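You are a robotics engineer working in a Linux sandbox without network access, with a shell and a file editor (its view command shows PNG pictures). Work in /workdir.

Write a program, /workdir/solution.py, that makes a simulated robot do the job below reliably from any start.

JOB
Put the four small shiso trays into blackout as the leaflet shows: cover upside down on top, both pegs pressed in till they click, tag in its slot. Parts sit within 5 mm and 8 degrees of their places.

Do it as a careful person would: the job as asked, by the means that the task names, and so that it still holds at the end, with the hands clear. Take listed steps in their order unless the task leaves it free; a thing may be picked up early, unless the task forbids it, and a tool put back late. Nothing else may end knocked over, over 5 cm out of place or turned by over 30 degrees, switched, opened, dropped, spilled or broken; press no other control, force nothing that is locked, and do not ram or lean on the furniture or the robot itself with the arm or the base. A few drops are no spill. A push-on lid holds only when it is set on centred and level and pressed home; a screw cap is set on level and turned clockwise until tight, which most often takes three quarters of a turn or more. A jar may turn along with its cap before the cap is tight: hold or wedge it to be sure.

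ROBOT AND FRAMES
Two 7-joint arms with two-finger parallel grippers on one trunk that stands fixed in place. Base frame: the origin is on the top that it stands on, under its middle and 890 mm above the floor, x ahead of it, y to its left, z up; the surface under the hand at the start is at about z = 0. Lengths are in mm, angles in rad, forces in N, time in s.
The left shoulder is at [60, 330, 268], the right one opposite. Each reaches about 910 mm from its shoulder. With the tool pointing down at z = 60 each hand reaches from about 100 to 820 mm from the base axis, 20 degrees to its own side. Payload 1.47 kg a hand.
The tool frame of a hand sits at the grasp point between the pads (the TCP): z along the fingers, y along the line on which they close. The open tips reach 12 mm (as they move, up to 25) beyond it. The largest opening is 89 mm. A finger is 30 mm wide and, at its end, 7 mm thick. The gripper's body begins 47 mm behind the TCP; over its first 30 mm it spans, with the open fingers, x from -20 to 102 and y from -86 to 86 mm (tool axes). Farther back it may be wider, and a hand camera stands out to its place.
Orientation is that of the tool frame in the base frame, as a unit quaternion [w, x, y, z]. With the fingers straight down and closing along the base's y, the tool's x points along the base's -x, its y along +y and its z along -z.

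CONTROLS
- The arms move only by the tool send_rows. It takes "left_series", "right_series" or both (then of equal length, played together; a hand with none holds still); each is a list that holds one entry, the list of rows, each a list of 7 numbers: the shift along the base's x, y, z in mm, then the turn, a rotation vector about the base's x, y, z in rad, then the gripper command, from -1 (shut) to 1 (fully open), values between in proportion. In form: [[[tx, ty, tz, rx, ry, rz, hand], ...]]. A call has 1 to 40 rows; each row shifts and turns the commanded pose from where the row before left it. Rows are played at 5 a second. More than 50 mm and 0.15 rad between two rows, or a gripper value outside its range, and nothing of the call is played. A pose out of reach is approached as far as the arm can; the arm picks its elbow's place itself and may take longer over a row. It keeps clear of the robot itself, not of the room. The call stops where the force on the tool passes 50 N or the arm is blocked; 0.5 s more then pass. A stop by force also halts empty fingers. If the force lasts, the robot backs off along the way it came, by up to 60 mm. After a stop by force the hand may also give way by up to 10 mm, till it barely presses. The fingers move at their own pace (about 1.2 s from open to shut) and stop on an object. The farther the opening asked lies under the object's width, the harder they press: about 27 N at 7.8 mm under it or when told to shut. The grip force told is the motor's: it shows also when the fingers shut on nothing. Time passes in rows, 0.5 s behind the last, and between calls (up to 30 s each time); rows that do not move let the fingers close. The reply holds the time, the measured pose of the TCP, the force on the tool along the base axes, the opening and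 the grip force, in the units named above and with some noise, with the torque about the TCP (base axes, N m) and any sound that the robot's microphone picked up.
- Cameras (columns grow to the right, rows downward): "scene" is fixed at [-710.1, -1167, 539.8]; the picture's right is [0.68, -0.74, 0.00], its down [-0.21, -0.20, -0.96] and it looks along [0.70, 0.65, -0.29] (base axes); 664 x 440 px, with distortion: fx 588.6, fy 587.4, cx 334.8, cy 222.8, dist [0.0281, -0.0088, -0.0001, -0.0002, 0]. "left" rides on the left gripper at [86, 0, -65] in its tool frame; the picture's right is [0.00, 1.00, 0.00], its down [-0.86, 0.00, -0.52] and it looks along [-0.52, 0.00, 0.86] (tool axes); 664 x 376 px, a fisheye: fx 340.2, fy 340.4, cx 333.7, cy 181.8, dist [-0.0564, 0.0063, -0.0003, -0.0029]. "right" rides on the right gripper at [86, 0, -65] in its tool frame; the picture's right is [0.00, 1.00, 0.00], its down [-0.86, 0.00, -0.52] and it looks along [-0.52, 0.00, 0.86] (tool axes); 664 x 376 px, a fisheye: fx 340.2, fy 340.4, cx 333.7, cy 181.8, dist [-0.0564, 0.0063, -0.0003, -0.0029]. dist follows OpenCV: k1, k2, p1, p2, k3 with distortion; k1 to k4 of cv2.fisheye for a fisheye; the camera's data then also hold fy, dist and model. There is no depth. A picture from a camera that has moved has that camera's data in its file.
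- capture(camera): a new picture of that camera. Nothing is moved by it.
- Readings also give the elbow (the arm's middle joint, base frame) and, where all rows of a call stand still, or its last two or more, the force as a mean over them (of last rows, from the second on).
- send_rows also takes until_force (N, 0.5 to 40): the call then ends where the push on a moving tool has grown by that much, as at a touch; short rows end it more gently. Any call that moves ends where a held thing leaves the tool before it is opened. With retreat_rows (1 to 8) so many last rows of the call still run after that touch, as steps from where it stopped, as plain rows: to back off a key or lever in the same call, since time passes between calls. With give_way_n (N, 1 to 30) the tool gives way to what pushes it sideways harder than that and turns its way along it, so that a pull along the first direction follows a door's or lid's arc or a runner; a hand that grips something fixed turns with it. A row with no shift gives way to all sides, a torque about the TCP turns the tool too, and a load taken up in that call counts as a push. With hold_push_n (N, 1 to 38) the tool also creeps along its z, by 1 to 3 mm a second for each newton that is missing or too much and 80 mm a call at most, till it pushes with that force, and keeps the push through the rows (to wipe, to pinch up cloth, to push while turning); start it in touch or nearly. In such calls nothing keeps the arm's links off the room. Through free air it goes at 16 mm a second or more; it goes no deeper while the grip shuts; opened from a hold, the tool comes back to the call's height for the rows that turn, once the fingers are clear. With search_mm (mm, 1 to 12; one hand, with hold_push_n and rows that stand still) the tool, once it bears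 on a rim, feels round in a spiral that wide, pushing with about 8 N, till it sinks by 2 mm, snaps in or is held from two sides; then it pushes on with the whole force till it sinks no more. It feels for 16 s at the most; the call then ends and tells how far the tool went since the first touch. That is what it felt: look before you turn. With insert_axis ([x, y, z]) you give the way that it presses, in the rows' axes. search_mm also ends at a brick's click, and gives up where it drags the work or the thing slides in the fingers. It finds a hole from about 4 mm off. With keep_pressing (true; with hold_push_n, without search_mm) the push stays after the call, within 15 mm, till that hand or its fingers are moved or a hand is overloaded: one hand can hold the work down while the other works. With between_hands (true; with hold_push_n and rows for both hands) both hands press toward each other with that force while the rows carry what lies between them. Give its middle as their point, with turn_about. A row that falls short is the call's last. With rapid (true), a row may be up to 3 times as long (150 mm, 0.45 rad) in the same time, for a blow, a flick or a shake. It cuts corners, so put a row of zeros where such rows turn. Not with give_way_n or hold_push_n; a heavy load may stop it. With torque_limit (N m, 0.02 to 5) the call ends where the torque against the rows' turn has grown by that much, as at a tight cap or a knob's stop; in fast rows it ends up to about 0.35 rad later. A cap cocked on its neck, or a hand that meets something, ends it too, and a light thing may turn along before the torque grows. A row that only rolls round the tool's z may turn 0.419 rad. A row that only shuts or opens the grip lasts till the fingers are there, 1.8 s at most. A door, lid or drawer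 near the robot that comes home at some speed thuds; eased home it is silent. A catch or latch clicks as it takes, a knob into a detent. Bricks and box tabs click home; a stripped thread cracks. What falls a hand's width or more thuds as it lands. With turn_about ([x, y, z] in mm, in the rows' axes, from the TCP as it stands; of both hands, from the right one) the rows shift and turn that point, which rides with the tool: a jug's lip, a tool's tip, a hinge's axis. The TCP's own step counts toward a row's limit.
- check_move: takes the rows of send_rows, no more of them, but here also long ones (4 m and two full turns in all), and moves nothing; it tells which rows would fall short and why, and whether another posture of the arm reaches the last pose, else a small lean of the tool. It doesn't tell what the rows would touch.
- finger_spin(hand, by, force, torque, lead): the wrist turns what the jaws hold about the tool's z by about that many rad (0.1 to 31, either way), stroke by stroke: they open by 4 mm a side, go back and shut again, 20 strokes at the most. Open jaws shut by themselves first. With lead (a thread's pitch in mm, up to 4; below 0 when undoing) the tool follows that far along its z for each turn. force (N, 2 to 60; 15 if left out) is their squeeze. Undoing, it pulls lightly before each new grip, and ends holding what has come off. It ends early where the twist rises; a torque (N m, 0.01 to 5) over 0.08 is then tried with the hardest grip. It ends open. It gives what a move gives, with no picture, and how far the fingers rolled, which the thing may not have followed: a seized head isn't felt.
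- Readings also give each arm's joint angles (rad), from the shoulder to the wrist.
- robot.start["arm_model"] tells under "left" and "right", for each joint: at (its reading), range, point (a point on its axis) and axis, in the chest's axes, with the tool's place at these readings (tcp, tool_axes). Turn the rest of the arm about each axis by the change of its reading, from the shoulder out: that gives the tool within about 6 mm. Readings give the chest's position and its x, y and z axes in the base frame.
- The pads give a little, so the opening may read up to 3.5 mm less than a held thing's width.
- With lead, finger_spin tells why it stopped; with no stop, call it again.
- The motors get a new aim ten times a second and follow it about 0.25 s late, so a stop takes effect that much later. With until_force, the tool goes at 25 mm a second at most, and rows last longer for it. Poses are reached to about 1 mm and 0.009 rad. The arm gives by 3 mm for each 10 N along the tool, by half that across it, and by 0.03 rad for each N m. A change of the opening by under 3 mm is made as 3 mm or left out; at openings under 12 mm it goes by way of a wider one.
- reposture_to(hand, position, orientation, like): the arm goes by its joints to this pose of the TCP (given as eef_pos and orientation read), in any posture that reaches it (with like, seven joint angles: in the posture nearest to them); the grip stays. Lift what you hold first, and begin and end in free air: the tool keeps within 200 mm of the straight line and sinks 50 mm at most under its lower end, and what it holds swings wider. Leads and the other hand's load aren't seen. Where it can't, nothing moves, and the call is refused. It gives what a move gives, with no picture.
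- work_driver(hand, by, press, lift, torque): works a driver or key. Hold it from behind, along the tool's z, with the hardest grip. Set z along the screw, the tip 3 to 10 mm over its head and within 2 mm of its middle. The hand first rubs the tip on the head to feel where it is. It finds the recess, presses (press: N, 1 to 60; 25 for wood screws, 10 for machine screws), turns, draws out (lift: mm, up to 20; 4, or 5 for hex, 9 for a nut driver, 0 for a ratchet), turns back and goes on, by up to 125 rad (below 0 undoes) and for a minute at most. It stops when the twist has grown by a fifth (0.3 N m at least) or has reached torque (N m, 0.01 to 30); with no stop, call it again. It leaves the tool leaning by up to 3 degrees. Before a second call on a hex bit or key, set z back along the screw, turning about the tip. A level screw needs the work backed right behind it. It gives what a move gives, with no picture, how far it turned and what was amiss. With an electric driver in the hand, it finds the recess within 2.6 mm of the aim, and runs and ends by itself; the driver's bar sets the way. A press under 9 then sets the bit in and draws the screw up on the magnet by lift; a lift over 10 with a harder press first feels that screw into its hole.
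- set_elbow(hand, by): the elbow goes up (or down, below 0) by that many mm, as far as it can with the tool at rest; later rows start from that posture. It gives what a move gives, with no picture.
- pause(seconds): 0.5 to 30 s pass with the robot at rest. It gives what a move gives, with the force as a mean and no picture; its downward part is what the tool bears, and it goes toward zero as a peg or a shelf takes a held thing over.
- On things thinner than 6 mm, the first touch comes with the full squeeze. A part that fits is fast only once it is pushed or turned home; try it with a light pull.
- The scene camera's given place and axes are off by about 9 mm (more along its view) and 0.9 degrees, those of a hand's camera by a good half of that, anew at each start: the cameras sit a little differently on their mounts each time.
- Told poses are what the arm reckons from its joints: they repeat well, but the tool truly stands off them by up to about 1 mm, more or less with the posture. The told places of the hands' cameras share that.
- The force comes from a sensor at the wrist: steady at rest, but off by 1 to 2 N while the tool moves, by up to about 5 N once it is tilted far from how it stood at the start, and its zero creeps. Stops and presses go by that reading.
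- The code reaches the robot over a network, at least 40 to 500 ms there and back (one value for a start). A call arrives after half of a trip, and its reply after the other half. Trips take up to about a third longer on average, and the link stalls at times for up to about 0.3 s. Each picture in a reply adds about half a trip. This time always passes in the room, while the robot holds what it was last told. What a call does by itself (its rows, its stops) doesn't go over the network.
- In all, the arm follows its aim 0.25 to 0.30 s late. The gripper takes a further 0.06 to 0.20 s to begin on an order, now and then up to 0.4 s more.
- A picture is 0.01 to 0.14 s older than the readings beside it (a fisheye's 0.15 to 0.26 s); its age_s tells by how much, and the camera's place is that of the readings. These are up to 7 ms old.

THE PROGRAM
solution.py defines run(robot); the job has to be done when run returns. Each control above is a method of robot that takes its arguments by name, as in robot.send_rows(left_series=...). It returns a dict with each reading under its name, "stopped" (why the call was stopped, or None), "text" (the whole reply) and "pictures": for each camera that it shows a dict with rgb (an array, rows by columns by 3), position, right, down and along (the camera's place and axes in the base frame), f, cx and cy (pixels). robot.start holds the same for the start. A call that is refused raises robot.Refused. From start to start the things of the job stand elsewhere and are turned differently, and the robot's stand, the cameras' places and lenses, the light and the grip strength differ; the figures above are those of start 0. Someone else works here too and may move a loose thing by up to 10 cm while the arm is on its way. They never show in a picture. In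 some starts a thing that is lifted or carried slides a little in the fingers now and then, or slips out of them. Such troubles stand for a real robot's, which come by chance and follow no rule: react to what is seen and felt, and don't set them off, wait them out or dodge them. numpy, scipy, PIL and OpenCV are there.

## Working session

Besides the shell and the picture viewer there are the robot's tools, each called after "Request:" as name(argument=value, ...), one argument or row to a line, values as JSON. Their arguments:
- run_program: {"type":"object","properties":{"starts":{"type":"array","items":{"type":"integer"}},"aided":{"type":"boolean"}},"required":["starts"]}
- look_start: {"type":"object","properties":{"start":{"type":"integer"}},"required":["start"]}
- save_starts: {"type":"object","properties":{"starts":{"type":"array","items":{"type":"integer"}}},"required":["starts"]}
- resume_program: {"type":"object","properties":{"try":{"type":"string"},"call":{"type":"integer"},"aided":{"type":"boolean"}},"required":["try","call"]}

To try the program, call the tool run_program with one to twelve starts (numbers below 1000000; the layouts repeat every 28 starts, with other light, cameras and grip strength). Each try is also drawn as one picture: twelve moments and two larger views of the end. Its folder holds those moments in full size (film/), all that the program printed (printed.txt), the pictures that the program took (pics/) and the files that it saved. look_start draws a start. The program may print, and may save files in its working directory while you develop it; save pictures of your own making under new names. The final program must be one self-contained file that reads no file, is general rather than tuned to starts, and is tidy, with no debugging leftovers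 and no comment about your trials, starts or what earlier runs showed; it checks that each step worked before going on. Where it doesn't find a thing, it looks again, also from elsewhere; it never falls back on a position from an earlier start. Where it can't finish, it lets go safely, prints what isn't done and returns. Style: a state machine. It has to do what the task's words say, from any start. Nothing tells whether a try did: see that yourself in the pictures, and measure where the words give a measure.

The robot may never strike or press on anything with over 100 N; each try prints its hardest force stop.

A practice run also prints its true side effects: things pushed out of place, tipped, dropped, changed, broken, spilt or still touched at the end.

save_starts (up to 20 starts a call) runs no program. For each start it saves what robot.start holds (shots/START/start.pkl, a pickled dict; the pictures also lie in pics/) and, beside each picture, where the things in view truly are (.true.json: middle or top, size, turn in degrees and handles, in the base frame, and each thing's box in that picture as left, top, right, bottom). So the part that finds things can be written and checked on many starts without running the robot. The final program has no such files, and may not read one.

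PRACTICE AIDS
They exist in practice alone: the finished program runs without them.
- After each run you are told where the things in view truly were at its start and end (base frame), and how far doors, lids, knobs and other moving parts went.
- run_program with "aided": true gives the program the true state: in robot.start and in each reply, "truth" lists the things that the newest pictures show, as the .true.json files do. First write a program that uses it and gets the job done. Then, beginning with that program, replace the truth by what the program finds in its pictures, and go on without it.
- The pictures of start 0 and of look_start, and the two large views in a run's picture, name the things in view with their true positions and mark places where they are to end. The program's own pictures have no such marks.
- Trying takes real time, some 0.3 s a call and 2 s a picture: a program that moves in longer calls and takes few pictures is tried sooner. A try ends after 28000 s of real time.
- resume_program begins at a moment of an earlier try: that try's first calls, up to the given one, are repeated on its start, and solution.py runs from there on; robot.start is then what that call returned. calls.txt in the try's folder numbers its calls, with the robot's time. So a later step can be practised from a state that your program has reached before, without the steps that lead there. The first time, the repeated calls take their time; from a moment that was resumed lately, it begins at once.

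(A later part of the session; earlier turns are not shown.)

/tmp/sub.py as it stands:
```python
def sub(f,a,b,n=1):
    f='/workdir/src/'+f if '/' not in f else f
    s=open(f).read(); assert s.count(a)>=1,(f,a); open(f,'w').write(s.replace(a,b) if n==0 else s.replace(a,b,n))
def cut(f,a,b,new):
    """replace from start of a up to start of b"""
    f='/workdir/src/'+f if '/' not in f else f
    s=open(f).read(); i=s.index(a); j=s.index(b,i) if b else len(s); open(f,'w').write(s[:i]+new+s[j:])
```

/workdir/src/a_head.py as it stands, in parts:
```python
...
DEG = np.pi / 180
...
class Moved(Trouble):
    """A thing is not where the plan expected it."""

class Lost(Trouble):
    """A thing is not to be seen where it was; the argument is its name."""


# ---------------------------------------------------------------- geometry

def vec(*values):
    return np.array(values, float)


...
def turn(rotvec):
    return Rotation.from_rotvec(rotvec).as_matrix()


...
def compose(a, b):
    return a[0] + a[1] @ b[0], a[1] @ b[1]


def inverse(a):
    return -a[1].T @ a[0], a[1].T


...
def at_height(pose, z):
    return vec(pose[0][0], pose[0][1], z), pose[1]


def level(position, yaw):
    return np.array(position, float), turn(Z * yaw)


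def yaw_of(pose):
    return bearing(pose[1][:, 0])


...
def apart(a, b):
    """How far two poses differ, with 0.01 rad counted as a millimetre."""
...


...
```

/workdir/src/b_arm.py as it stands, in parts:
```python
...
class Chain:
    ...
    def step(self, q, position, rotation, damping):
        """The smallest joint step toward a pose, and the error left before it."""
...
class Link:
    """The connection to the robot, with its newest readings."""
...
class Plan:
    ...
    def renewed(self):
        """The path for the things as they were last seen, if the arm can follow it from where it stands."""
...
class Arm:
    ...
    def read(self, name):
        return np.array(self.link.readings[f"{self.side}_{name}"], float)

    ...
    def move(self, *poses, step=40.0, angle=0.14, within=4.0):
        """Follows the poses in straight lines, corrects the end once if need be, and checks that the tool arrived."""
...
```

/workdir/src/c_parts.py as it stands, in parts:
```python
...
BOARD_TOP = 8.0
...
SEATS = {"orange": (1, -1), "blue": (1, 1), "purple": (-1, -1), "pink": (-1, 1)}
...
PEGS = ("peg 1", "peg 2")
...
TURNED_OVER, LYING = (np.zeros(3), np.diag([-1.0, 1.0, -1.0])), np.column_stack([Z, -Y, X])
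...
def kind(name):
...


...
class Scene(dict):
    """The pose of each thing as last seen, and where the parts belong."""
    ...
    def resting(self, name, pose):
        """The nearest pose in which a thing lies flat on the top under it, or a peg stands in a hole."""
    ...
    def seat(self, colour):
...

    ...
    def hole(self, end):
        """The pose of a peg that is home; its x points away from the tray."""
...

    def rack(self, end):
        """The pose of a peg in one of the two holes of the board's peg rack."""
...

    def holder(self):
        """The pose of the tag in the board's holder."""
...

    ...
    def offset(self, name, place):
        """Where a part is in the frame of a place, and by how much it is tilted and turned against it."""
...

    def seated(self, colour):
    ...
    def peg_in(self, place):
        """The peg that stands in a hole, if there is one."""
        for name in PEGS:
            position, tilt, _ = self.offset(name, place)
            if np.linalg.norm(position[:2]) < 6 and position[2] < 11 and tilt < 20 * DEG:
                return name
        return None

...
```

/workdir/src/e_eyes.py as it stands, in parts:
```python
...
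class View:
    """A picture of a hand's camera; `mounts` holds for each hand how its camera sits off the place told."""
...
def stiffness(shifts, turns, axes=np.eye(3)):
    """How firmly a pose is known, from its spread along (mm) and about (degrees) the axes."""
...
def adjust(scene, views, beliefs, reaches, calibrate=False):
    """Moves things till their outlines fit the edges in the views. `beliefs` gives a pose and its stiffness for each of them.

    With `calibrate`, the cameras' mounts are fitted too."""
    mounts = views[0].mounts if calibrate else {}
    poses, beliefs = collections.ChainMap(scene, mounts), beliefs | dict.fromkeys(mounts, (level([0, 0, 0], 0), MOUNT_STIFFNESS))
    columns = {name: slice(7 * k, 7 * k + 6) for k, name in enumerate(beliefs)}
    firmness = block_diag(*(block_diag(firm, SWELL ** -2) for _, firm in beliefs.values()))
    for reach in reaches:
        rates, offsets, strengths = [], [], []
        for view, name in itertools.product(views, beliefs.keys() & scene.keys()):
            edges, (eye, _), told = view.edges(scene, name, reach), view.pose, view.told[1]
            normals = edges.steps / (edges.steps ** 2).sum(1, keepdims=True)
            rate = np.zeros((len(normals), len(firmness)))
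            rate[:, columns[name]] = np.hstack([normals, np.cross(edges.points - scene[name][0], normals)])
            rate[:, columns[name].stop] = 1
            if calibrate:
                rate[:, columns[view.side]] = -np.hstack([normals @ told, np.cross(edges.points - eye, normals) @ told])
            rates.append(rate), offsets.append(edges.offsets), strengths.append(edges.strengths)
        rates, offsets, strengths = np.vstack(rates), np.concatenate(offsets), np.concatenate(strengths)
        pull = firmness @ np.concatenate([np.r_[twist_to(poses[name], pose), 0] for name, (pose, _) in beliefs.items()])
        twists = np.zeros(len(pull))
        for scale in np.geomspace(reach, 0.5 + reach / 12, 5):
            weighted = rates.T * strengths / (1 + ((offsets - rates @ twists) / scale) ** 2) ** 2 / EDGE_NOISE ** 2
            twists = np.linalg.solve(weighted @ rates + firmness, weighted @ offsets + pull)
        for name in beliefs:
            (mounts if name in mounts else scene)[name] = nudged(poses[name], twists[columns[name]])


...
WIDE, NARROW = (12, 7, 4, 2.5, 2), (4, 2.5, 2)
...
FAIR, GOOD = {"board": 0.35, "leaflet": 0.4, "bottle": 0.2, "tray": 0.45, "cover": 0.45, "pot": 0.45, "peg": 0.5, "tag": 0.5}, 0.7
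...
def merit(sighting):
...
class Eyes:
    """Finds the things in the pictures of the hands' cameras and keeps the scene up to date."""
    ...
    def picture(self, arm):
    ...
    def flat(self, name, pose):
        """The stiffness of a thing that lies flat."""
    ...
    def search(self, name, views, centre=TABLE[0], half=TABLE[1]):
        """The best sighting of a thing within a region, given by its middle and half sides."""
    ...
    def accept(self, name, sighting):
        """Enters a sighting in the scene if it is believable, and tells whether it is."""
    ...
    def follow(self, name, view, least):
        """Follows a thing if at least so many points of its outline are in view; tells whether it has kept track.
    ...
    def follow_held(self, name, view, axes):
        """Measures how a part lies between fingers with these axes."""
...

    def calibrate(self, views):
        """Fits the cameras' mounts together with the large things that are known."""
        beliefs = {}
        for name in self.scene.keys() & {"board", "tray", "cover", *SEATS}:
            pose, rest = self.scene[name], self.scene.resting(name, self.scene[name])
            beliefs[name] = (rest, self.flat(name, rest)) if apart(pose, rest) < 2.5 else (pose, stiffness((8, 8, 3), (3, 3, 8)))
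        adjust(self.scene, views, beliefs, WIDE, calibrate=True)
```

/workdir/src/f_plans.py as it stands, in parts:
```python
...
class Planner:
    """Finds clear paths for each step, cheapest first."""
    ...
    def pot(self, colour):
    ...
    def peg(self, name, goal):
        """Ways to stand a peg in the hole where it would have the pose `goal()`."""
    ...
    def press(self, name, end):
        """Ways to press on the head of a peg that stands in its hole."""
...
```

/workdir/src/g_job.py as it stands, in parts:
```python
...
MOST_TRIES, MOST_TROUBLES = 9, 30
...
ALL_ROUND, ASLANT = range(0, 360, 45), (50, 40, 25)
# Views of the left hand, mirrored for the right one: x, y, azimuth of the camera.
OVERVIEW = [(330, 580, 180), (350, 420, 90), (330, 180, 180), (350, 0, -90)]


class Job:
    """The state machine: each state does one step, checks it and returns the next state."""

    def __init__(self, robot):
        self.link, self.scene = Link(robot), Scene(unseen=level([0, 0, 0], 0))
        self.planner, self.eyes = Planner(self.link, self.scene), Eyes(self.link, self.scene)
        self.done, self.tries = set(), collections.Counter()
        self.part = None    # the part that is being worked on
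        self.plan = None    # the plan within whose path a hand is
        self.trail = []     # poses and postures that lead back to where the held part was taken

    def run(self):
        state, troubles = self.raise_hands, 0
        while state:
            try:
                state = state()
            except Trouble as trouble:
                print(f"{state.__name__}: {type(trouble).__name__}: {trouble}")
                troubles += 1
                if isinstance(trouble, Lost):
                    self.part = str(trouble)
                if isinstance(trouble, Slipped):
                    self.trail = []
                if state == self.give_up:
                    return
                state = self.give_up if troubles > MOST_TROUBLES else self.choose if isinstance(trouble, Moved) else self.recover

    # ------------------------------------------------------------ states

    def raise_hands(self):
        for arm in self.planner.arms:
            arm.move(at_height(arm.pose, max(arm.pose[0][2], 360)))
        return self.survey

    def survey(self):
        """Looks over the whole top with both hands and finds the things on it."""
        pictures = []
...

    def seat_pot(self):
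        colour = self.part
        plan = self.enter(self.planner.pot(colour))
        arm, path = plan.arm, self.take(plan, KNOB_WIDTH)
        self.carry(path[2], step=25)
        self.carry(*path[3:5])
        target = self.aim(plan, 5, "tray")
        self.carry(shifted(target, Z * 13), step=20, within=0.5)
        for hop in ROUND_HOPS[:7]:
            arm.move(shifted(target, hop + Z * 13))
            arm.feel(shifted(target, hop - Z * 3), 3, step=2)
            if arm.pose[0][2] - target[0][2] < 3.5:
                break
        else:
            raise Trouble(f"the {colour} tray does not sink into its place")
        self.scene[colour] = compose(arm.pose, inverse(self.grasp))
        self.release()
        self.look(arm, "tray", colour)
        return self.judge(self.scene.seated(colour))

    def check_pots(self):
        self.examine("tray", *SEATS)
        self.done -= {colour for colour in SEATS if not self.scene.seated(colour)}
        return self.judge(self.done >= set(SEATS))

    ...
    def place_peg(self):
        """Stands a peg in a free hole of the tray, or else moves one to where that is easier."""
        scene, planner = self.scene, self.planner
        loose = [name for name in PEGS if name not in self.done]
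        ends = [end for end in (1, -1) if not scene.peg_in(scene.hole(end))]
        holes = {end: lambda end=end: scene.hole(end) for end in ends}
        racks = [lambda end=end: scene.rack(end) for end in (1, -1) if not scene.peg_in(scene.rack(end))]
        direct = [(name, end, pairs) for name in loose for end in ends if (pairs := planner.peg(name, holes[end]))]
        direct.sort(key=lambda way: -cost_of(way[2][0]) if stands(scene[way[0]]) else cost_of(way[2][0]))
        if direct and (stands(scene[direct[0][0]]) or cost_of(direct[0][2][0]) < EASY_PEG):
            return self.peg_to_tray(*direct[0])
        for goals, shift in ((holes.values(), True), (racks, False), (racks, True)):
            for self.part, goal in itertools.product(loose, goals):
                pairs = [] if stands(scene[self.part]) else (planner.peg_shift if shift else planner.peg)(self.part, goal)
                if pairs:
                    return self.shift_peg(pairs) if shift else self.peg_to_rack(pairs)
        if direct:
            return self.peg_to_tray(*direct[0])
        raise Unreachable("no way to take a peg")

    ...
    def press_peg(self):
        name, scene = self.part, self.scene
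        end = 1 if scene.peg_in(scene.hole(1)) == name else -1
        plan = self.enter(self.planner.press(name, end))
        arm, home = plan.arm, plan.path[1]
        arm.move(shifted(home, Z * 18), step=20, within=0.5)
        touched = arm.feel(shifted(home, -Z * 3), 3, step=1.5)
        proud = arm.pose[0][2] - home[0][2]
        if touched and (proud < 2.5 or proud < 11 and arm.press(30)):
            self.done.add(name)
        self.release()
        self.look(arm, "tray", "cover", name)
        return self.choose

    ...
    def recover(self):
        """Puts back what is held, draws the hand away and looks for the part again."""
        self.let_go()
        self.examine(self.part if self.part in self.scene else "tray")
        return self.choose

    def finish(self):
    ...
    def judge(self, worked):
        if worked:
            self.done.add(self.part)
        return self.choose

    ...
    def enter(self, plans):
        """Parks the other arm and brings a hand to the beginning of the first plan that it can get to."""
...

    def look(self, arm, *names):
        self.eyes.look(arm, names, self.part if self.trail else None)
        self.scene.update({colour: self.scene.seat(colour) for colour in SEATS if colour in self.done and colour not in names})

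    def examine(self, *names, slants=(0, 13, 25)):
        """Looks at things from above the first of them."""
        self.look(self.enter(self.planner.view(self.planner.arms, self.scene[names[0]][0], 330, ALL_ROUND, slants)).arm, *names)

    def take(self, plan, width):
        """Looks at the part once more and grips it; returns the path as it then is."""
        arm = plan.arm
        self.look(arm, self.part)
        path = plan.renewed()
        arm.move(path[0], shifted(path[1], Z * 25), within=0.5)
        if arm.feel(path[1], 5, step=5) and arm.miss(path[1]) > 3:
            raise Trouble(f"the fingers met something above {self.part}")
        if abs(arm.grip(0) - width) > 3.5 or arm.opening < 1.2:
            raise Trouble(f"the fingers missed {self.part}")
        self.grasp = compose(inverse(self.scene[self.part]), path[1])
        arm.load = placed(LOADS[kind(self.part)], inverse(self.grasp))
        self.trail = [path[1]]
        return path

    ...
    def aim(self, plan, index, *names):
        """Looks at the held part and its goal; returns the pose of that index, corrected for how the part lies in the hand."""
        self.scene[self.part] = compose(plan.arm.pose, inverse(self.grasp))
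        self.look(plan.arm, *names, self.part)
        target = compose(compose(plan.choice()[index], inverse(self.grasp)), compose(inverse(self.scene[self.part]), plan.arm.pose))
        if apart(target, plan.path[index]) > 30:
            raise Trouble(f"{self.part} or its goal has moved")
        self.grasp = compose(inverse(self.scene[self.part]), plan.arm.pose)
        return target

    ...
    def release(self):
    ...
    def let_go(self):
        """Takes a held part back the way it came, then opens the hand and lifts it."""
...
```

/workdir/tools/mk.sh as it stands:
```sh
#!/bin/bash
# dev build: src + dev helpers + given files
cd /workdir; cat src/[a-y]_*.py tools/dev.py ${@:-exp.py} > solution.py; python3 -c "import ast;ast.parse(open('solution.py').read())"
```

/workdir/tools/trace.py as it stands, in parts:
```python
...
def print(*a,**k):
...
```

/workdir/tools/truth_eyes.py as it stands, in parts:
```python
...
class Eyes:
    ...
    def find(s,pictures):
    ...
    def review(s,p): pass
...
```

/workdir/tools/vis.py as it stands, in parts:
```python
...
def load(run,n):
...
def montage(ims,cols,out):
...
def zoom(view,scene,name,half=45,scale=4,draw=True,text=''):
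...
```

```bash
cd /workdir && cp -r src /tmp/src_ctx8 && cat > /tmp/e1.py <<'E'
exec(open('/tmp/sub.py').read())
# ---- eyes
cut('e_eyes.py','    def calibrate(self, views):',None,'''    def review(self, arm, names, held):
        """Takes a picture and follows the things in it, the named ones also on little evidence; returns those that it misses."""
        view, missed = self.picture(arm), set()
        if held:
            self.follow_held(held, view, arm.pose[1])
        for name in dict.fromkeys([*names, *self.scene]):
            if name != held and (name in names or name != "tag") and not self.follow(name, view, 15 if name in names else 60):
                missed.add(name)
        return missed

    def discover(self, names, views):
        """Seeks things all over the top; returns those that it does not find."""
        for name in names:
            if not self.accept(name, self.search(name, views)):
                self.scene.pop(name, None)
        return [name for name in names if name not in self.scene]

    def calibrate(self, views):
        """Fits the cameras' mounts together with the large things that are known."""
        beliefs = {}
        for name in ("board", "tray", "cover", *SEATS):
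            if name in self.scene:
                pose, rest = self.scene[name], self.scene.resting(name, self.scene[name])
                beliefs[name] = (rest, self.flat(name, rest)) if apart(pose, rest) < 2.5 else (pose, stiffness((8, 8, 3), (3, 3, 8)))
        adjust(self.scene, views, beliefs, WIDE, calibrate=True)

    def survey(self, views):
        """Finds the large things, first roughly, which tells how the cameras sit; returns those that it does not find."""
        for name in ("tray", *SEATS, "board"):
            if pose := self.search(name, views).pose:
                self.scene[name] = pose
        self.calibrate(views)
        return self.discover(("tray", "cover", "board", *SEATS, "leaflet", "bottle"), views)
''')
sub('e_eyes.py','for view, name in itertools.product(views, beliefs.keys() & scene.keys()):','for view, name in itertools.product(views, [name for name in beliefs if name in scene]):')
# ---- job
cut('g_job.py','# Views of the left hand','    def seat_pot(self):','''# Views of the left hand, mirrored for the right one: x, y, azimuth of the camera.
OVERVIEW = [(330, 580, 180), (350, 420, 90), (330, 180, 180), (350, 0, -90)]
PARTS = ("tray", *SEATS, "cover", *PEGS, "tag")


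class Job:
    """The state machine: each state does one step, checks it and returns the next state."""

    def __init__(self, robot):
        self.link, self.scene = Link(robot), Scene(unseen=level([0, 0, 0], 0))
        self.planner, self.eyes = Planner(self.link, self.scene), Eyes(self.link, self.scene)
        self.tries, self.views = collections.Counter(), []
        self.done = set()   # the steps that were checked and found done
        self.lost = set()   # things that are not where the scene has them
        self.set_in = {}    # the pegs that wait to be pressed, with the end of the tray at which each stands
        self.part = None    # the part that is being worked on
        self.plan = None    # the plan within whose path a hand is
        self.grasp = None   # the tool's pose in the frame of the held part
        self.trail = []     # poses and postures that lead back to where the held part was taken

    def run(self):
        state, troubles = self.raise_hands, 0
        while state:
            try:
                state = state()
            except Trouble as trouble:
                print(f"{state.__name__}: {trouble}")
                troubles += 1
                if isinstance(trouble, Slipped) and self.trail:
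                    self.scene[self.part] = compose(self.plan.arm.pose, inverse(self.grasp))
                    self.lost.add(self.part)
                    self.trail = []
                if state == self.give_up:
                    return
                state = self.give_up if troubles > MOST_TROUBLES else self.choose if isinstance(trouble, Moved) else self.recover

    # ------------------------------------------------------------ states

    def raise_hands(self):
        for arm in self.planner.arms:
            arm.move(at_height(arm.pose, max(arm.pose[0][2], 360)))
        return self.survey

    def survey(self):
        """Looks over the whole top with both hands, from other sides too if need be, and finds the large things."""
        for attempt in range(3):
            self.views += self.overview(attempt)
            missing = self.eyes.survey(self.views)
            if not missing:
                break
        if set(missing) & {"board", *PARTS}:
            print("Not found:", ", ".join(missing))
            return self.give_up
        del self.scene["unseen"]
        self.scene["tag"] = self.scene.holder()
        return self.calibrate

    def calibrate(self):
        """Each hand sees the same thing from near by and from several sides, which shows how its camera sits."""
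        for arm in self.planner.arms:
            distances = {name: np.linalg.norm((self.scene[name][0] - arm.chain.base)[:2]) for name in ("tray", *SEATS, "cover")}
            name = min(distances, key=lambda name: abs(distances[name] - 350) - 150 * (name == "tray"))
            for azimuth in (0, 120, 240):
                self.views += self.shoot([arm], self.scene[name][0], 240, range(azimuth, azimuth + 80, 25), (12, 25, 0))
        self.eyes.calibrate(self.views)
        self.lost |= set(self.eyes.discover(PEGS, self.views))
        self.done.add("survey")
        return self.choose

    def choose(self):
        """The first step of the leaflet that is not done; before that, what is missed has to be found."""
        steps = [("survey", self.calibrate if "tag" in self.scene else self.survey)] + [(colour, self.seat_pot) for colour in SEATS]
        steps += [("pots", self.check_pots), ("cover", self.lay_cover)]
        steps += [(name, self.press_peg) for name in self.set_in] + [(name, self.place_peg) for name in PEGS]
        steps += [("tag", self.insert_tag), ("all", self.check_all)]
        steps = [(name, self.find_again) for name in PARTS if name in self.lost] + [step for step in steps if step[0] not in self.done]
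        if not steps:
            return self.finish
        self.part, state = steps[0]
        self.tries[steps[0]] += 1
        return state if self.tries[steps[0]] <= MOST_TRIES else self.give_up

    def find_again(self):
        """Seeks a missed part from above its last place and from two sides, then all over the top."""
        name, eyes, views = self.part, self.eyes, []
        place = at_height(self.scene.get(name, self.scene.rack(1)), BOARD_TOP)[0]
        for azimuths, slants in ((ALL_ROUND, (0, 13, 25)), (range(0, 180, 30), (25, 13)), (range(180, 360, 30), (25, 13))):
            views += self.shoot(self.planner.arms, place, 340, azimuths, slants)
            seen = eyes.search(name, views, place[:2], (260, 260))
            if merit(seen) > GOOD:
                break
        if eyes.accept(name, seen) or eyes.accept(name, eyes.search(name, views + self.overview(self.tries[name, self.find_again]))):
            self.lost.discard(name)
            self.done.discard("all")
        return self.choose

''')
sub('g_job.py','''        self.look(arm, "tray", colour)
        return self.judge(self.scene.seated(colour))''','''        self.look(arm, "tray", colour)
        return self.judge(self.scene.seated(colour))''')
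sub('g_job.py','''        colour = self.part
        plan = self.enter(self.planner.pot(colour))''','''        colour = self.part
        if self.scene.seated(colour):
            return self.judge(True)
        plan = self.enter(self.planner.pot(colour))''')
sub('g_job.py','''        self.done -= {colour for colour in SEATS if not self.scene.seated(colour)}''','''        self.done -= {colour for colour in SEATS if colour in self.lost or not self.scene.seated(colour)}''')
sub('g_job.py','''        ends = [end for end in (1, -1) if not scene.peg_in(scene.hole(end))]
        holes = {end: lambda end=end: scene.hole(end) for end in ends}
''','''        holes = {end: lambda end=end: scene.hole(end) for end in (1, -1) if not scene.peg_in(scene.hole(end))}
''')
sub('g_job.py','''        direct = [(name, end, pairs) for name in loose for end in ends if (pairs := planner.peg(name, holes[end]))]
''','''        direct = [(name, end, pairs) for name in loose for end in (1, -1) if scene.peg_in(scene.hole(end)) in (None, name)
                  and (pairs := planner.peg(name, lambda end=end: scene.hole(end)))]
''')
sub('g_job.py','''        self.release()
        self.look(place.arm, "tray", "cover", name)
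        return self.choose''','''        self.set_in[name] = end
        self.release()
        self.look(place.arm, "tray", "cover", name)
        return self.choose''')
sub('g_job.py','''        name, scene = self.part, self.scene
        end = 1 if scene.peg_in(scene.hole(1)) == name else -1
        plan = self.enter(self.planner.press(name, end))''','''        name, end = self.part, self.set_in.pop(self.part)
        if self.scene.peg_in(self.scene.hole(end)) != name:
            return self.choose
        plan = self.enter(self.planner.press(name, end))''')
sub('g_job.py','''            self.done.add(name)
        self.release()''','''            self.done.add(name)
            self.scene[name] = self.scene.hole(end)
        self.release()''')
sub('g_job.py','''        self.let_go()
        self.examine(self.part if self.part in self.scene else "tray")
        return self.choose''','''        self.let_go()
        if "survey" in self.done and self.part not in self.lost:
            self.examine(self.part if self.part in self.scene else "tray")
        return self.choose''')
sub('g_job.py','''        if worked:
            self.done.add(self.part)''','''        if worked and self.part not in self.lost:
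            self.done.add(self.part)''')
cut('g_job.py','    def look(self, arm, *names):','    def examine(','''    def shoot(self, arms, target, distance, azimuths, slants):
        """A list with a view of a point, or an empty one if no hand gets there."""
        plans = self.planner.view(arms, target, distance, azimuths, slants)
        return [self.eyes.picture(self.enter(plans).arm)] if plans else []

    def overview(self, attempt):
        """Views that cover the top, from other sides at each attempt."""
        return [view for arm, side in zip(self.planner.arms, (1, -1)) for x, y, azimuth in OVERVIEW
                for view in self.shoot([arm], vec(x, y * side, 0), 470, [azimuth * side + attempt * 70 + a for a in (0, 20, -20)], (0, 10))]

    def look(self, arm, *names):
        """Brings the scene up to date from where a hand is; tells whether all in view is about where it was."""
        before = dict(self.scene)
        self.lost |= self.eyes.review(arm, names, self.part if self.trail else None) & set(PARTS)
        self.scene.update({colour: self.scene.seat(colour) for colour in SEATS if colour in self.done and colour not in names})
        return not self.lost & set(names) and all(np.linalg.norm(self.scene[name][0] - before[name][0]) < 20 for name in before)

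''')
sub('g_job.py','''        self.look(arm, self.part)
        path = plan.renewed()''','''        if not self.look(arm, self.part):
            raise Moved("something is not where it was")
        path = plan.renewed()''')
sub('g_job.py','''        if apart(target, plan.path[index]) > 30:''','''        if apart(target, plan.path[index]) > 30 or self.lost & set(names):''')
sub('c_parts.py','''            if np.linalg.norm(position[:2]) < 6 and position[2] < 11 and tilt < 20 * DEG:''','''            if np.linalg.norm(position[:2]) < 10 and position[2] < 24 and tilt < 25 * DEG:''')
sub('c_parts.py','''        for name in PEGS:
            position, tilt, _ = self.offset(name, place)''','''        for name in filter(self.get, PEGS):
            position, tilt, _ = self.offset(name, place)''')
cut('a_head.py','class Lost(Trouble):','# ---------------------------------------------------------------- geometry','')
E
python3 /tmp/e1.py; cat > tools/trace_eyes.py <<'E'

TRUE_NAME={'tray':'watering','cover':'cover','tag':'crop tag','board':'board','pot':'shiso','peg':'rim peg','leaflet':'leaflet','bottle':'bottle'}
_caps=[0]; _ctx={}
_op=Eyes.picture
def _picture(s,arm):
    s.link.rest(); r=s.link.robot.capture(camera=arm.side); _caps[0]+=1
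    pickle.dump(dict(pictures=r['pictures'],truth=r.get('truth'),state={k:v for k,v in s.link.readings.items() if k not in('truth','pictures')},names=_ctx.get('names',()),held=_ctx.get('held'),prior=dict(s.scene),asked=arm.asked,mounts=dict(s.mounts)),open(f'cap_{_caps[0]:03d}.pkl','wb'))
    _ctx['truth']=r.get('truth')
    return View(r['pictures'][arm.side],arm,s.mounts)
Eyes.picture=_picture
def _desc(s,n):
    p=s.scene[n]; out=f'{n} {p[0].round(1).tolist()} yaw {yaw_of(p)/DEG:.0f} tilt {np.arccos(np.clip(p[1][2,2],-1,1))/DEG:.0f}'
    k=kind(n); c=[t for t in _ctx.get('truth') or [] if TRUE_NAME.get(k,'?') in t['name'] and 'trigger' not in t['name']]
    if c and k not in('leaflet','bottle','board'):
        mid=p[0]+p[1]@{'tray':vec(9,0,-20)}.get(k,Z*{'pot':31.5,'tag':25,'cover':-20}.get(k,0))
        t=min(c,key=lambda t:np.linalg.norm(t['centre']-mid)); out+=f' ERR {(mid-t["centre"]).round(1).tolist()} ttilt {t["tilt"]}'
    return out
_or=Eyes.review
def _review(s,arm,names,held):
    _ctx.update(names=names,held=held); before=dict(s.scene); t=time.process_time()
    missed=_or(s,arm,names,held); _ctx.update(names=(),held=None)
    for n in s.scene:
        d=np.linalg.norm(s.scene[n][0]-before[n][0])
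        if n in names or d>4 or n in missed: print(f'   see {_caps[0]}','MISSED'*(n in missed),_desc(s,n),f'moved {d:.1f}')
    if time.process_time()-t>3: print('   slow',round(time.process_time()-t,1))
    return missed
Eyes.review=_review
_oa=Eyes.accept
def _accept(s,name,seen):
    ok=_oa(s,name,seen)
    if not _ctx.get('names'): print(f'   found {_caps[0]}',ok,round(merit(seen),2),seen.count,_desc(s,name) if ok else name)
    return ok
Eyes.accept=_accept
E
tools/mk.sh tools/trace.py tools/trace_eyes.py
```

```text
(no output)
```

Request:
run_program(
  starts=[1,2],
  aided=true,
)

```text
start 1: the program ran to its end; ended at 955 s after 516 calls; force stops 0; side effects: none; picture: runs/037_start1/film.png
truly, at the start (base frame, mm): square watering tray middle [331.0, -180.0, 28.0], turned -90.0 degrees; small shiso tray middle [285.0, 195.0, 40.0], turned -91.0 degrees; small shiso tray middle [423.0, 55.0, 40.0], turned 0.0 degrees; small shiso tray middle [285.0, 55.0, 40.0], turned 91.0 degrees; small shiso tray middle [499.0, 314.0, 32.0], turned 169.0 degrees; square cover tray middle [284.0, -564.0, 28.0], turned -22.0 degrees; crop tag middle [187.0, 200.0, 37.0], turned -90.0 degrees; rim peg middle [171.0, 19.0, 17.0], turned 17.0 degrees; rim peg middle [185.0, 145.0, 17.0], turned 152.0 degrees; misting bottle trigger middle [269.0, 358.0, 184.0], turned to -0.0 degrees (shut 0.0, open 20.0); tray work board middle [325.0, -200.0, 17.0], turned -90.0 degrees; misting bottle middle [239.0, 363.0, 114.0], turned 170.0 degrees; blackout leaflet middle [595.0, -200.0, 133.0], turned -90.0 degrees
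truly, at the end (base frame, mm): square watering tray middle [332.0, -180.0, 28.0], turned -90.0 degrees; square cover tray middle [340.0, -180.0, 68.0], turned 90.0 degrees; crop tag middle [209.0, -180.0, 51.0], turned 90.0 degrees; rim peg middle [340.0, -314.0, 55.0], turned -129.0 degrees; rim peg middle [341.0, -46.0, 54.0], turned 59.0 degrees
truly, parts that move: misting bottle trigger turns from 0 (shut) to 20 (open) degrees: -0 at the start, -0 to -0 on the way, -0 at the end
seat_pot: the blue tray does not sink into its place
The blackout set is complete.

start 2: the program ran to its end; ended at 1174 s after 746 calls; force stops 0; side effects: none; picture: runs/037_start2/film.png
truly, at the start (base frame, mm): square watering tray middle [325.0, -123.0, 28.0], turned -91.0 degrees; small shiso tray middle [342.0, 289.0, 40.0], turned 4.0 degrees; small shiso tray middle [420.0, 111.0, 40.0], turned -1.0 degrees; small shiso tray middle [282.0, 113.0, 40.0], turned 90.0 degrees; small shiso tray middle [501.0, 285.0, 38.0], turned 14.0 degrees; square cover tray middle [369.0, -530.0, 28.0], turned -180.0 degrees; crop tag middle [186.0, 259.0, 37.0], turned -91.0 degrees; rim peg middle [185.0, 174.0, 29.0], turned -91.0 degrees; rim peg middle [148.0, 121.0, 9.0], turned -179.0 degrees; misting bottle trigger middle [269.0, 408.0, 184.0], turned to -0.0 degrees (shut 0.0, open 20.0); blackout leaflet middle [595.0, -150.0, 133.0], turned -90.0 degrees; tray work board middle [318.0, -143.0, 17.0], turned -91.0 degrees; misting bottle middle [239.0, 413.0, 114.0], turned 170.0 degrees
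truly, at the end (base frame, mm): square watering tray middle [325.0, -123.0, 28.0], turned -91.0 degrees; square cover tray middle [334.0, -123.0, 68.0], turned -91.0 degrees; crop tag middle [186.0, 259.0, 37.0], turned -91.0 degrees; rim peg middle [331.0, -258.0, 61.0], turned -88.0 degrees; rim peg middle [185.0, 174.0, 29.0], turned -28.0 degrees; misting bottle trigger middle [269.0, 408.0, 184.0], turned to -0.0 degrees (shut 0.0, open 20.0); misting bottle middle [239.0, 413.0, 114.0], turned 170.0 degrees; tray work board middle [318.0, -143.0, 17.0], turned -91.0 degrees
truly, parts that move: misting bottle trigger turns from 0 (shut) to 20 (open) degrees: -0 at the start, -0 to -0 on the way, -0 at the end
shift_cover: the way has to be planned anew
place_peg: something is not where it was
place_peg: no way to take a peg
place_peg: no way to take a peg
place_peg: no way to take a peg
place_peg: no way to take a peg
place_peg: no way to take a peg
Not done: peg 1, peg 2, tag
```

```bash
cd /workdir && grep -v GLIDE runs/037_start1/log.txt | cut -c1-170 | grep -E "found|see|==|slow|sink" | head -120
```

```text
== survey None 2.9
   found 8 True 0.92 1203 tray [339.8, -181.5, 48.0] yaw 180 tilt 0 ERR [-0.2, -1.5, -0.0] ttilt 0
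   found 8 True 0.84 595 cover [282.6, -565.7, 48.0] yaw -112 tilt 0 ERR [-1.4, -1.7, -0.0] ttilt 0
   found 8 True 0.67 1052 board [324.8, -201.6, 8.0] yaw -0 tilt 0
   found 8 True 0.93 633 orange [423.3, 53.5, 8.0] yaw -0 tilt 0 ERR [0.3, -1.5, -0.5] ttilt 0
   found 8 True 0.84 383 blue [499.1, 312.7, -0.0] yaw 79 tilt 0 ERR [0.1, -1.3, -0.5] ttilt 0
   found 8 True 0.8 535 purple [285.2, 193.9, 8.0] yaw -1 tilt 0 ERR [0.2, -1.1, -0.5] ttilt 0
   found 8 True 0.89 632 pink [285.2, 53.8, 8.0] yaw 1 tilt 0 ERR [0.2, -1.2, -0.5] ttilt 0
   found 8 True 0.62 679 leaflet [500.6, -202.0, 0.0] yaw -0 tilt 0
   found 8 True 0.71 232 bottle [240.5, 361.9, 0.0] yaw 170 tilt 0
== calibrate None 100.4
   found 14 True 0.79 246 peg 1 [169.5, 18.0, 17.0] yaw 108 tilt 90 ERR [-1.5, -1.0, 0.0] ttilt 90
   found 14 True 0.81 181 peg 2 [184.9, 144.4, 17.0] yaw -15 tilt 90 ERR [-0.1, -0.6, 0.0] ttilt 90
== seat_pot orange 182.2
   see 15  orange [424.0, 54.1, 8.0] yaw 0 tilt 0 ERR [1.0, -0.9, -0.5] ttilt 0 moved 1.2
   see 16  tray [340.0, -180.9, 48.0] yaw 180 tilt 0 ERR [-0.0, -0.9, -0.0] ttilt 0 moved 0.5
   see 16  orange [285.9, -129.4, 99.4] yaw -1 tilt 5 ERR [0.1, -0.6, -0.2] ttilt 0 moved 3.4
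   see 17  tray [340.1, -180.5, 48.0] yaw 180 tilt 0 ERR [0.1, -0.5, -0.0] ttilt 0 moved 0.4
   see 17  orange [286.5, -128.4, 14.7] yaw 1 tilt 0 ERR [0.4, -0.5, 0.2] ttilt 0 moved 2.3
== seat_pot blue 226.8
   see 18  blue [499.0, 313.3, 0.0] yaw 80 tilt 0 ERR [0.0, -0.7, -0.5] ttilt 0 moved 0.4
   see 19  tray [338.9, -181.2, 48.0] yaw 180 tilt 0 ERR [-1.1, -1.1, -0.0] ttilt 0 moved 1.4
   see 19  blue [285.0, -236.5, 99.7] yaw 89 tilt 0 ERR [-1.1, -0.5, 0.2] ttilt 0 moved 0.4
seat_pot: the blue tray does not sink into its place
== recover blue 290.9
   see 20  blue [500.3, 313.6, 4.4] yaw 80 tilt 0 ERR [0.3, -0.5, 3.9] ttilt 0 moved 1.0
== seat_pot blue 318.7
   see 21  blue [500.5, 313.2, 0.0] yaw 80 tilt 0 ERR [0.5, -0.8, -0.5] ttilt 0 moved 4.4
   see 22  tray [338.6, -181.5, 48.0] yaw 180 tilt 0 ERR [-1.4, -1.5, -0.0] ttilt 0 moved 0.4
   see 22  blue [284.3, -235.9, 99.7] yaw 89 tilt 0 ERR [-0.6, -0.7, 0.2] ttilt 0 moved 0.4
   see 23  tray [338.9, -181.5, 48.0] yaw 180 tilt 0 ERR [-1.1, -1.4, -0.0] ttilt 0 moved 0.3
   see 23  blue [283.7, -236.5, 14.3] yaw 90 tilt 0 ERR [-0.3, -1.4, -0.2] ttilt 0 moved 0.2
== seat_pot purple 354.1
   see 24  purple [286.1, 194.0, 8.0] yaw -1 tilt 0 ERR [1.1, -1.0, -0.5] ttilt 0 moved 2.1
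   see 25  tray [340.1, -181.0, 48.0] yaw 180 tilt 0 ERR [0.1, -1.0, -0.0] ttilt 0 moved 0.6
   see 25  purple [395.2, -127.1, 101.5] yaw -1 tilt 0 ERR [-0.1, -1.2, 0.0] ttilt 0 moved 1.3
   see 26  tray [340.2, -181.0, 48.0] yaw 180 tilt 0 ERR [0.2, -1.0, -0.0] ttilt 0 moved 0.1
   see 26  purple [395.5, -126.4, 14.3] yaw 0 tilt 0 ERR [0.5, -0.5, -0.2] ttilt 0 moved 0.2
== seat_pot pink 400.1
   see 27  pink [285.8, 54.2, 8.0] yaw 1 tilt 0 ERR [0.8, -0.8, -0.5] ttilt 0 moved 0.9
   see 28  tray [340.2, -180.9, 48.0] yaw 180 tilt 0 ERR [0.2, -0.9, -0.0] ttilt 0 moved 0.1
   see 28  pink [394.6, -235.2, 99.8] yaw 0 tilt 1 ERR [-0.1, -0.0, 0.3] ttilt 0 moved 1.2
   see 29  tray [340.0, -180.8, 48.0] yaw 180 tilt 0 ERR [0.0, -0.7, -0.0] ttilt 0 moved 0.2
   see 29  pink [394.1, -236.3, 14.1] yaw -0 tilt 0 ERR [0.0, -0.3, -0.4] ttilt 0 moved 0.6
== check_pots pots 437.4
   see 30  tray [339.7, -181.7, 48.0] yaw 180 tilt 0 ERR [-0.3, -1.7, -0.0] ttilt 0 moved 1.0
   see 30  orange [285.6, -128.0, 14.0] yaw 180 tilt 0 ERR [-0.4, -1.0, -0.5] ttilt 0 moved 2.1
   see 30  blue [284.4, -236.7, 14.0] yaw 180 tilt 0 ERR [0.4, -1.7, -0.5] ttilt 0 moved 1.4
   see 30  purple [395.1, -126.9, 14.0] yaw 180 tilt 0 ERR [0.1, -0.9, -0.5] ttilt 0 moved 1.0
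   see 30  pink [394.0, -237.2, 14.1] yaw -0 tilt 0 ERR [-0.0, -1.2, -0.4] ttilt 0 moved 0.9
== lay_cover cover 447.9
   see 31  cover [282.8, -562.9, 48.0] yaw -112 tilt 0 ERR [-1.2, 1.1, -0.0] ttilt 0 moved 2.8
== gauge_hang cover 482.4
   see 32  tray [339.7, -180.9, 48.0] yaw 180 tilt 0 ERR [-0.3, -0.9, -0.0] ttilt 0 moved 0.8
   see 32  cover [328.6, -181.6, 48.0] yaw -4 tilt 180 ERR [-0.4, -0.6, -0.0] ttilt 180 moved 12.2
   see 33  tray [340.2, -181.4, 48.0] yaw 180 tilt 0 ERR [0.2, -1.4, -0.0] ttilt 0 moved 0.7
   see 33  cover [328.9, -182.3, 48.0] yaw -5 tilt 180 ERR [-0.1, -1.3, -0.0] ttilt 180 moved 0.8
== place_peg peg 1 518.7
== shift_peg peg 1 518.7
   see 34  peg 1 [170.9, 20.8, 17.0] yaw 4 tilt 90 ERR [-0.1, -0.2, 0.0] ttilt 90 moved 3.1
   see 35  peg 1 [357.2, -440.8, 16.9] yaw -89 tilt 90 ERR [-0.8, -0.8, -0.1] ttilt 90 moved 2.6
== place_peg peg 1 558.7
== peg_to_tray peg 1 558.7
   see 36  peg 1 [356.7, -441.2, 16.9] yaw -88 tilt 90 ERR [-1.3, -1.2, -0.1] ttilt 90 moved 0.7
   see 37  tray [339.5, -181.1, 48.0] yaw -180 tilt 0 ERR [-0.5, -1.1, -0.0] ttilt 0 moved 0.7
   see 37  cover [328.5, -183.0, 50.6] yaw -4 tilt 179 ERR [-0.6, -2.3, 2.6] ttilt 180 moved 0.4
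   see 37  peg 1 [339.1, -316.7, 126.9] yaw -90 tilt 1 ERR [0.1, -1.7, -0.1] ttilt 2 moved 1.3
== seek peg 1 588.9 [ 318.21 -336.47   93.47]
== seek peg 1 601.5 [ 339.74 -334.85   86.4 ]
   see 38  tray [339.7, -180.7, 48.0] yaw -180 tilt 0 ERR [-0.3, -0.8, -0.0] ttilt 0 moved 0.4
   see 38  cover [339.6, -181.0, 48.8] yaw 0 tilt 180 ERR [-0.3, -1.0, 0.8] ttilt 180 moved 11.4
   see 38  peg 1 [340.6, -313.6, 64.7] yaw -90 tilt 0 ERR [-0.4, -0.6, 0.7] ttilt 5 moved 1.3
== press_peg peg 1 623.8
   see 39  tray [340.1, -180.0, 48.0] yaw -180 tilt 0 ERR [0.1, -0.0, -0.0] ttilt 0 moved 0.8
   see 39  cover [340.0, -179.9, 48.8] yaw 0 tilt 180 ERR [0.0, 0.2, 0.8] ttilt 180 moved 1.2
   see 39  peg 1 [341.3, -315.9, 59.9] yaw 2 tilt 3 ERR [1.3, -1.9, 4.9] ttilt 1 moved 6.1
== place_peg peg 2 653.4
== shift_peg peg 2 653.4
   see 40  peg 2 [187.7, 146.1, 17.0] yaw 5 tilt 90 ERR [0.7, -0.9, 0.0] ttilt 90 moved 0.5
   see 41  peg 2 [269.6, 38.7, 17.0] yaw -48 tilt 90 ERR [0.6, -1.3, 0.0] ttilt 90 moved 6.3
== place_peg peg 2 688.0
== peg_to_tray peg 2 688.0
   see 42  peg 2 [270.3, 39.3, 17.0] yaw 84 tilt 90 ERR [1.3, -0.7, 0.0] ttilt 90 moved 0.9
   see 43  tray [340.8, -180.9, 48.0] yaw -180 tilt 0 ERR [0.9, -1.0, -0.0] ttilt 0 moved 0.6
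   see 43  cover [341.4, -181.1, 48.8] yaw 0 tilt 180 ERR [1.5, -1.1, 0.8] ttilt 180 moved 0.4
   see 43  peg 2 [340.2, -43.4, 127.6] yaw 90 tilt 1 ERR [1.2, 0.6, 0.6] ttilt 1 moved 2.2
== seek peg 2 718.1 [340.36 -28.2   92.36]
== seek peg 2 727.6 [340.55 -28.05  85.82]
   see 44  tray [341.4, -180.9, 48.0] yaw 180 tilt 0 ERR [0.4, -0.9, -0.0] ttilt 0 moved 0.6
   see 44  cover [342.0, -181.4, 48.8] yaw 0 tilt 180 ERR [2.0, -1.4, 0.8] ttilt 180 moved 0.6
   see 44  peg 2 [342.0, -42.6, 63.7] yaw 93 tilt 3 ERR [1.0, 3.4, 2.7] ttilt 3 moved 4.6
== press_peg peg 2 741.8
   see 45  tray [341.1, -180.4, 48.0] yaw 180 tilt 0 ERR [0.1, -0.4, -0.0] ttilt 0 moved 0.6
   see 45  cover [341.4, -180.9, 48.8] yaw 0 tilt 180 ERR [0.4, -0.8, 0.8] ttilt 180 moved 0.8
   see 45  peg 2 [341.6, -46.5, 55.3] yaw 90 tilt 0 ERR [0.6, -0.5, 1.3] ttilt 0 moved 1.4
== insert_tag tag 772.5
   see 46  tag [187.0, 198.6, 12.0] yaw -0 tilt 0 ERR [0.0, -1.4, 0.0] ttilt 0 moved 0.0
      REFUSED reposture_to right [ 1.63 -0.07 -0.35  2.16  0.99  0.14 -0.1 ] [ 1.82 -0.27 -0.57  2.31  1.49 -0.26 -0.03] it found no way there; nothing moved
      REFUSED reposture_to right [ 1.72 -0.26 -0.48  2.32  1.48 -0.23  0.  ] [ 2.   -0.47 -0.78  2.46  2.   -0.65  0.03] it found no way there; nothing moved
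   see 47  tray [340.4, -180.7, 48.0] yaw 180 tilt 0 ERR [-0.6, -0.7, -0.0] ttilt 0 moved 0.7
   see 47  tag [210.5, -179.2, 90.4] yaw 180 tilt 0 ERR [0.4, 2.6, 3.4] ttilt 0 moved 0.0
== seek tag 810.5 [ 209.39 -180.    110.21]
   see 48  tray [340.5, -181.0, 48.0] yaw 180 tilt 0 ERR [-0.5, -0.9, -0.0] ttilt 0 moved 0.3
   see 48  tag [209.4, -180.1, 25.5] yaw 180 tilt 0 ERR [0.4, -0.1, -0.5] ttilt 0 moved 0.0
== check_all all 828.2
   see 49  tray [339.5, -180.4, 48.0] yaw 180 tilt 0 ERR [-1.5, -0.3, -0.0] ttilt 0 moved 1.2
   see 49  cover [339.4, -180.9, 48.8] yaw -0 tilt 180 ERR [-0.6, -0.8, 0.8] ttilt 180 moved 1.7
   see 49  tag [209.4, -180.1, 25.5] yaw 180 tilt 0 ERR [0.4, -0.1, -0.5] ttilt 0 moved 0.0
   see 49  peg 1 [340.8, -315.9, 54.1] yaw 2 tilt 3 ERR [0.8, -1.9, -0.9] ttilt 0 moved 5.8
   see 49  peg 2 [341.1, -46.0, 52.9] yaw 90 tilt 0 ERR [0.1, -0.0, -1.1] ttilt 0 moved 2.5
== calibrate survey 853.1
   found 55 True 0.6 319 peg 1 [169.9, 18.0, 17.0] yaw 94 tilt 90 ERR [-171.1, 64.0, -37.0] ttilt 0
   found 55 True 0.7 206 peg 2 [185.1, 144.1, 17.0] yaw -13 tilt 90 ERR [-155.9, 190.1, -37.0] ttilt 0
```

```bash
cd /workdir && grep -v GLIDE runs/037_start1/log.txt | cut -c1-150 | sed -n '/see 18 /,/see 20 /p' | grep -v plan | head -24; echo; grep -v GLIDE runs/037_start2/log.txt | cut -c1-150 | grep -E "found 14|== .*peg|see .*peg|plan|^[a-z]|heard" | sed -n '/found 14/,+1p;/== place_peg/,$p' | head -60
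```

```text
   see 18  blue [499.0, 313.3, 0.0] yaw 80 tilt 0 ERR [0.0, -0.7, -0.5] ttilt 0 moved 0.4
      send_rows left 5 251.3 [499.0, 313.7, 73.9] F [0.0, 0.0, 0.2] w 43.6 []
   see 19  tray [338.9, -181.2, 48.0] yaw 180 tilt 0 ERR [-1.1, -1.1, -0.0] ttilt 0 moved 1.4
   see 19  blue [285.0, -236.5, 99.7] yaw 89 tilt 0 ERR [-1.1, -0.5, 0.2] ttilt 0 moved 0.4
      send_rows left 3 269.4 [284.1, -236.1, 92.0] F [0.0, -0.5, 0.3] w 17.6 ['stopped in row 7 (left hand): TOUCH']
      send_rows left 3 273.1 [286.0, -235.1, 92.1] F [-0.2, 0.0, -1.0] w 17.6 ['stopped in row 7 (left hand): TOUCH']
      send_rows left 3 276.9 [285.4, -233.5, 91.9] F [-0.2, -0.3, 0.1] w 17.6 ['stopped in row 7 (left hand): TOUCH']
      send_rows left 3 280.6 [283.3, -233.6, 92.1] F [0.2, -0.2, 0.2] w 17.6 ['stopped in row 7 (left hand): TOUCH']
      send_rows left 3 284.2 [281.9, -234.7, 92.9] F [0.6, -0.5, -1.5] w 17.6 ['stopped in row 6 (left hand): TOUCH']
      send_rows left 3 287.6 [282.2, -237.0, 95.0] F [-0.2, -0.1, -1.4] w 17.6 ['stopped in row 5 (left hand): TOUCH']
      send_rows left 3 290.9 [285.6, -237.0, 96.7] F [-0.4, 0.0, -1.2] w 17.6 ['stopped in row 5 (left hand): TOUCH']
seat_pot: the blue tray does not sink into its place
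== recover blue 290.9
      send_rows left 4 307.0 [500.4, 312.9, 77.8] F [-0.4, -0.2, -1.1] w 17.6 ['stopped in row 22 (left hand): TOUCH']
   see 20  blue [500.3, 313.6, 4.4] yaw 80 tilt 0 ERR [0.3, -0.5, 3.9] ttilt 0 moved 1.0

   found 14 True 0.83 167 peg 1 [184.6, 174.2, 29.0] yaw -2 tilt 0 ERR [-0.4, 0.2, -0.0] ttilt 0
   found 14 False 0.47 204 peg 2
== place_peg peg 1 477.4
== peg_to_tray peg 1 477.4
   plan right 0.7 tilt 0 args [1.0, 2.09]
   see 33  peg 1 [185.5, 173.5, 29.0] yaw -2 tilt 0 ERR [0.5, -0.5, -0.0] ttilt 0 moved 1.2
   see 33  peg 2 [184.8, 174.8, 31.3] yaw 2 tilt 2 ERR [-0.2, 0.8, 2.3] ttilt 0 moved 69.4
place_peg: something is not where it was
== place_peg peg 1 488.1
== peg_to_tray peg 1 488.1
   plan right 0.7 tilt 0 args [0.0, 4.71]
   see 34  peg 1 [185.5, 173.5, 29.0] yaw -2 tilt 0 ERR [0.5, -0.5, -0.0] ttilt 0 moved 0.0
   plan right 0.6 tilt 0 args [0.0, 0.0]
   see 35  peg 1 [331.9, -256.4, 128.6] yaw -1 tilt 1 ERR [-0.1, 0.6, 1.6] ttilt 1 moved 1.6
== seek peg 1 517.1 [ 354.1  -256.64   98.22]
== seek peg 1 527.5 [ 331.11 -258.33   92.21]
   see 36  peg 1 [331.6, -256.9, 63.2] yaw -1 tilt 0 ERR [0.6, 1.1, 2.2] ttilt 2 moved 1.3
   plan right 0.2 tilt 25 args [1.57, 0.0]
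   plan right 0.1 tilt 0 args [2.62, 0.44]
   plan right 0.1 tilt 0 args [3.14, 0.44]
   plan left 0.4 tilt 25 args [4.71, 0.0]
   plan left 0.7 tilt 25 args [2.44, 0.0]
   plan left 0.6 tilt 25 args [4.01, 0.0]
   plan left 0.4 tilt 25 args [-0.7, 0.0]
   plan right 0.4 tilt 25 args [-1.57, 0.0]
   plan right 0.6 tilt 15 args [-0.7, 0.17]
   plan right 0.4 tilt 25 args [-1.92, 0.0]
   plan right 0.6 tilt 25 args [2.44, 0.0]
   plan right 0.2 tilt 25 args [2.36, 0.0]
   plan right 0.2 tilt 0 args [2.62, 0.44]
   plan right 0.1 tilt 0 args [3.14, 0.44]
   plan left 0.3 tilt 25 args [5.93, 0.0]
   plan left 0.3 tilt 25 args [4.36, 0.0]
   plan left 0.6 tilt 25 args [5.24, 0.0]
   plan left 0.5 tilt 25 args [0.52, 0.0]
   plan right 0.4 tilt 25 args [-0.35, 0.0]
   plan right 0.3 tilt 25 args [1.22, 0.0]
   plan right 0.5 tilt 25 args [-0.7, 0.0]
   plan right 1.1 tilt 15 args [4.36, 0.17]
   plan right 0.2 tilt 25 args [5.5, 0.0]
   plan right 0.3 tilt 0 args [0.52, 0.44]
   plan right 0.2 tilt 0 args [5.24, 0.44]
   plan left 0.4 tilt 25 args [6.46, 0.0]
   plan left 0.2 tilt 25 args [5.24, 0.0]
   plan left 0.5 tilt 25 args [7.16, 0.0]
   plan left 0.4 tilt 25 args [1.75, 0.0]
   plan right 0.3 tilt 25 args [0.17, 0.0]
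   plan right 0.3 tilt 25 args [1.75, 0.0]
   plan right 0.8 tilt 25 args [0.87, 0.0]
   plan right 0.5 tilt 25 args [5.59, 0.0]
   plan right 0.1 tilt 25 args [4.71, 0.0]
   plan left 0.3 tilt 0 args [2.62, 0.44]
   plan left 0.1 tilt 0 args [3.14, 0.44]
   plan left 0.6 tilt 25 args [7.68, 0.0]
   plan left 0.7 tilt 15 args [6.46, 0.17]
   plan left 0.4 tilt 25 args [7.68, 0.0]
   plan left 0.6 tilt 25 args [2.97, 0.0]
   plan right 0.4 tilt 25 args [1.4, 0.0]
   plan right 0.7 tilt 25 args [3.67, 0.0]
   plan right 0.6 tilt 25 args [1.75, 0.0]
```

```bash
cd /workdir && grep -E "found|see .*peg 2" runs/037_start2/log.txt | sed -n '10,24p' | cut -c1-150; cat >> tools/vis.py <<'E'
def replay(run,n):
    """cap of a vision run: (cap, view, eyes with the scene before the look)"""
    c,p,arm=load(run,n); e=Eyes(arm.link,Scene(c['prior'])); e.mounts=c['mounts']
    return c,View(p,arm,e.mounts),e,arm
E
cat > /tmp/z1.py <<'E'
exec(open('/workdir/tools/vis.py').read())
ims=[]
for n in (3,4,8,9,15,16,17,33):
    c,v,e,arm=replay('037_start2',n); s=Scene(e.scene); s['peg 2']=(vec(148,121,9),turn(Z*-89*DEG)@LYING)
    ims.append(zoom(v,s,'peg 2',half=40,scale=4,draw=False,text=str(n)))
montage(ims,4,'/workdir/view/m.png')
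E
python3 /tmp/z1.py
```

```text
   found 14 True 0.83 167 peg 1 [184.6, 174.2, 29.0] yaw -2 tilt 0 ERR [-0.4, 0.2, -0.0] ttilt 0
   found 14 False 0.47 204 peg 2
   found 15 True 0.76 38 peg 2 [148.7, 119.9, 9.0] yaw -90 tilt 90 ERR [0.7, -1.1, 0.0] ttilt 90
   see 33  peg 2 [184.8, 174.8, 31.3] yaw 2 tilt 2 ERR [-0.2, 0.8, 2.3] ttilt 0 moved 69.4
   found 39 False 0.12 104 tray
   found 47 False 0.4 235 tray
   found 50 False 0.11 343 tray
   found 58 False 0.44 195 tray
   found 61 False 0.06 339 tray
   found 69 False 0.44 224 tray
   found 72 False 0.11 51 tray
   found 80 False 0.4 254 tray
   found 83 False 0.04 304 tray
   found 91 True 0.47 229 tray [650.1, -83.4, 40.0] yaw -110 tilt 0 ERR [322.0, 31.1, -8.0] ttilt 0
   see 92  peg 2 [148.2, 120.0, 9.0] yaw 64 tilt 90 ERR [0.2, -1.0, -0.0] ttilt 90 moved 69.5
```

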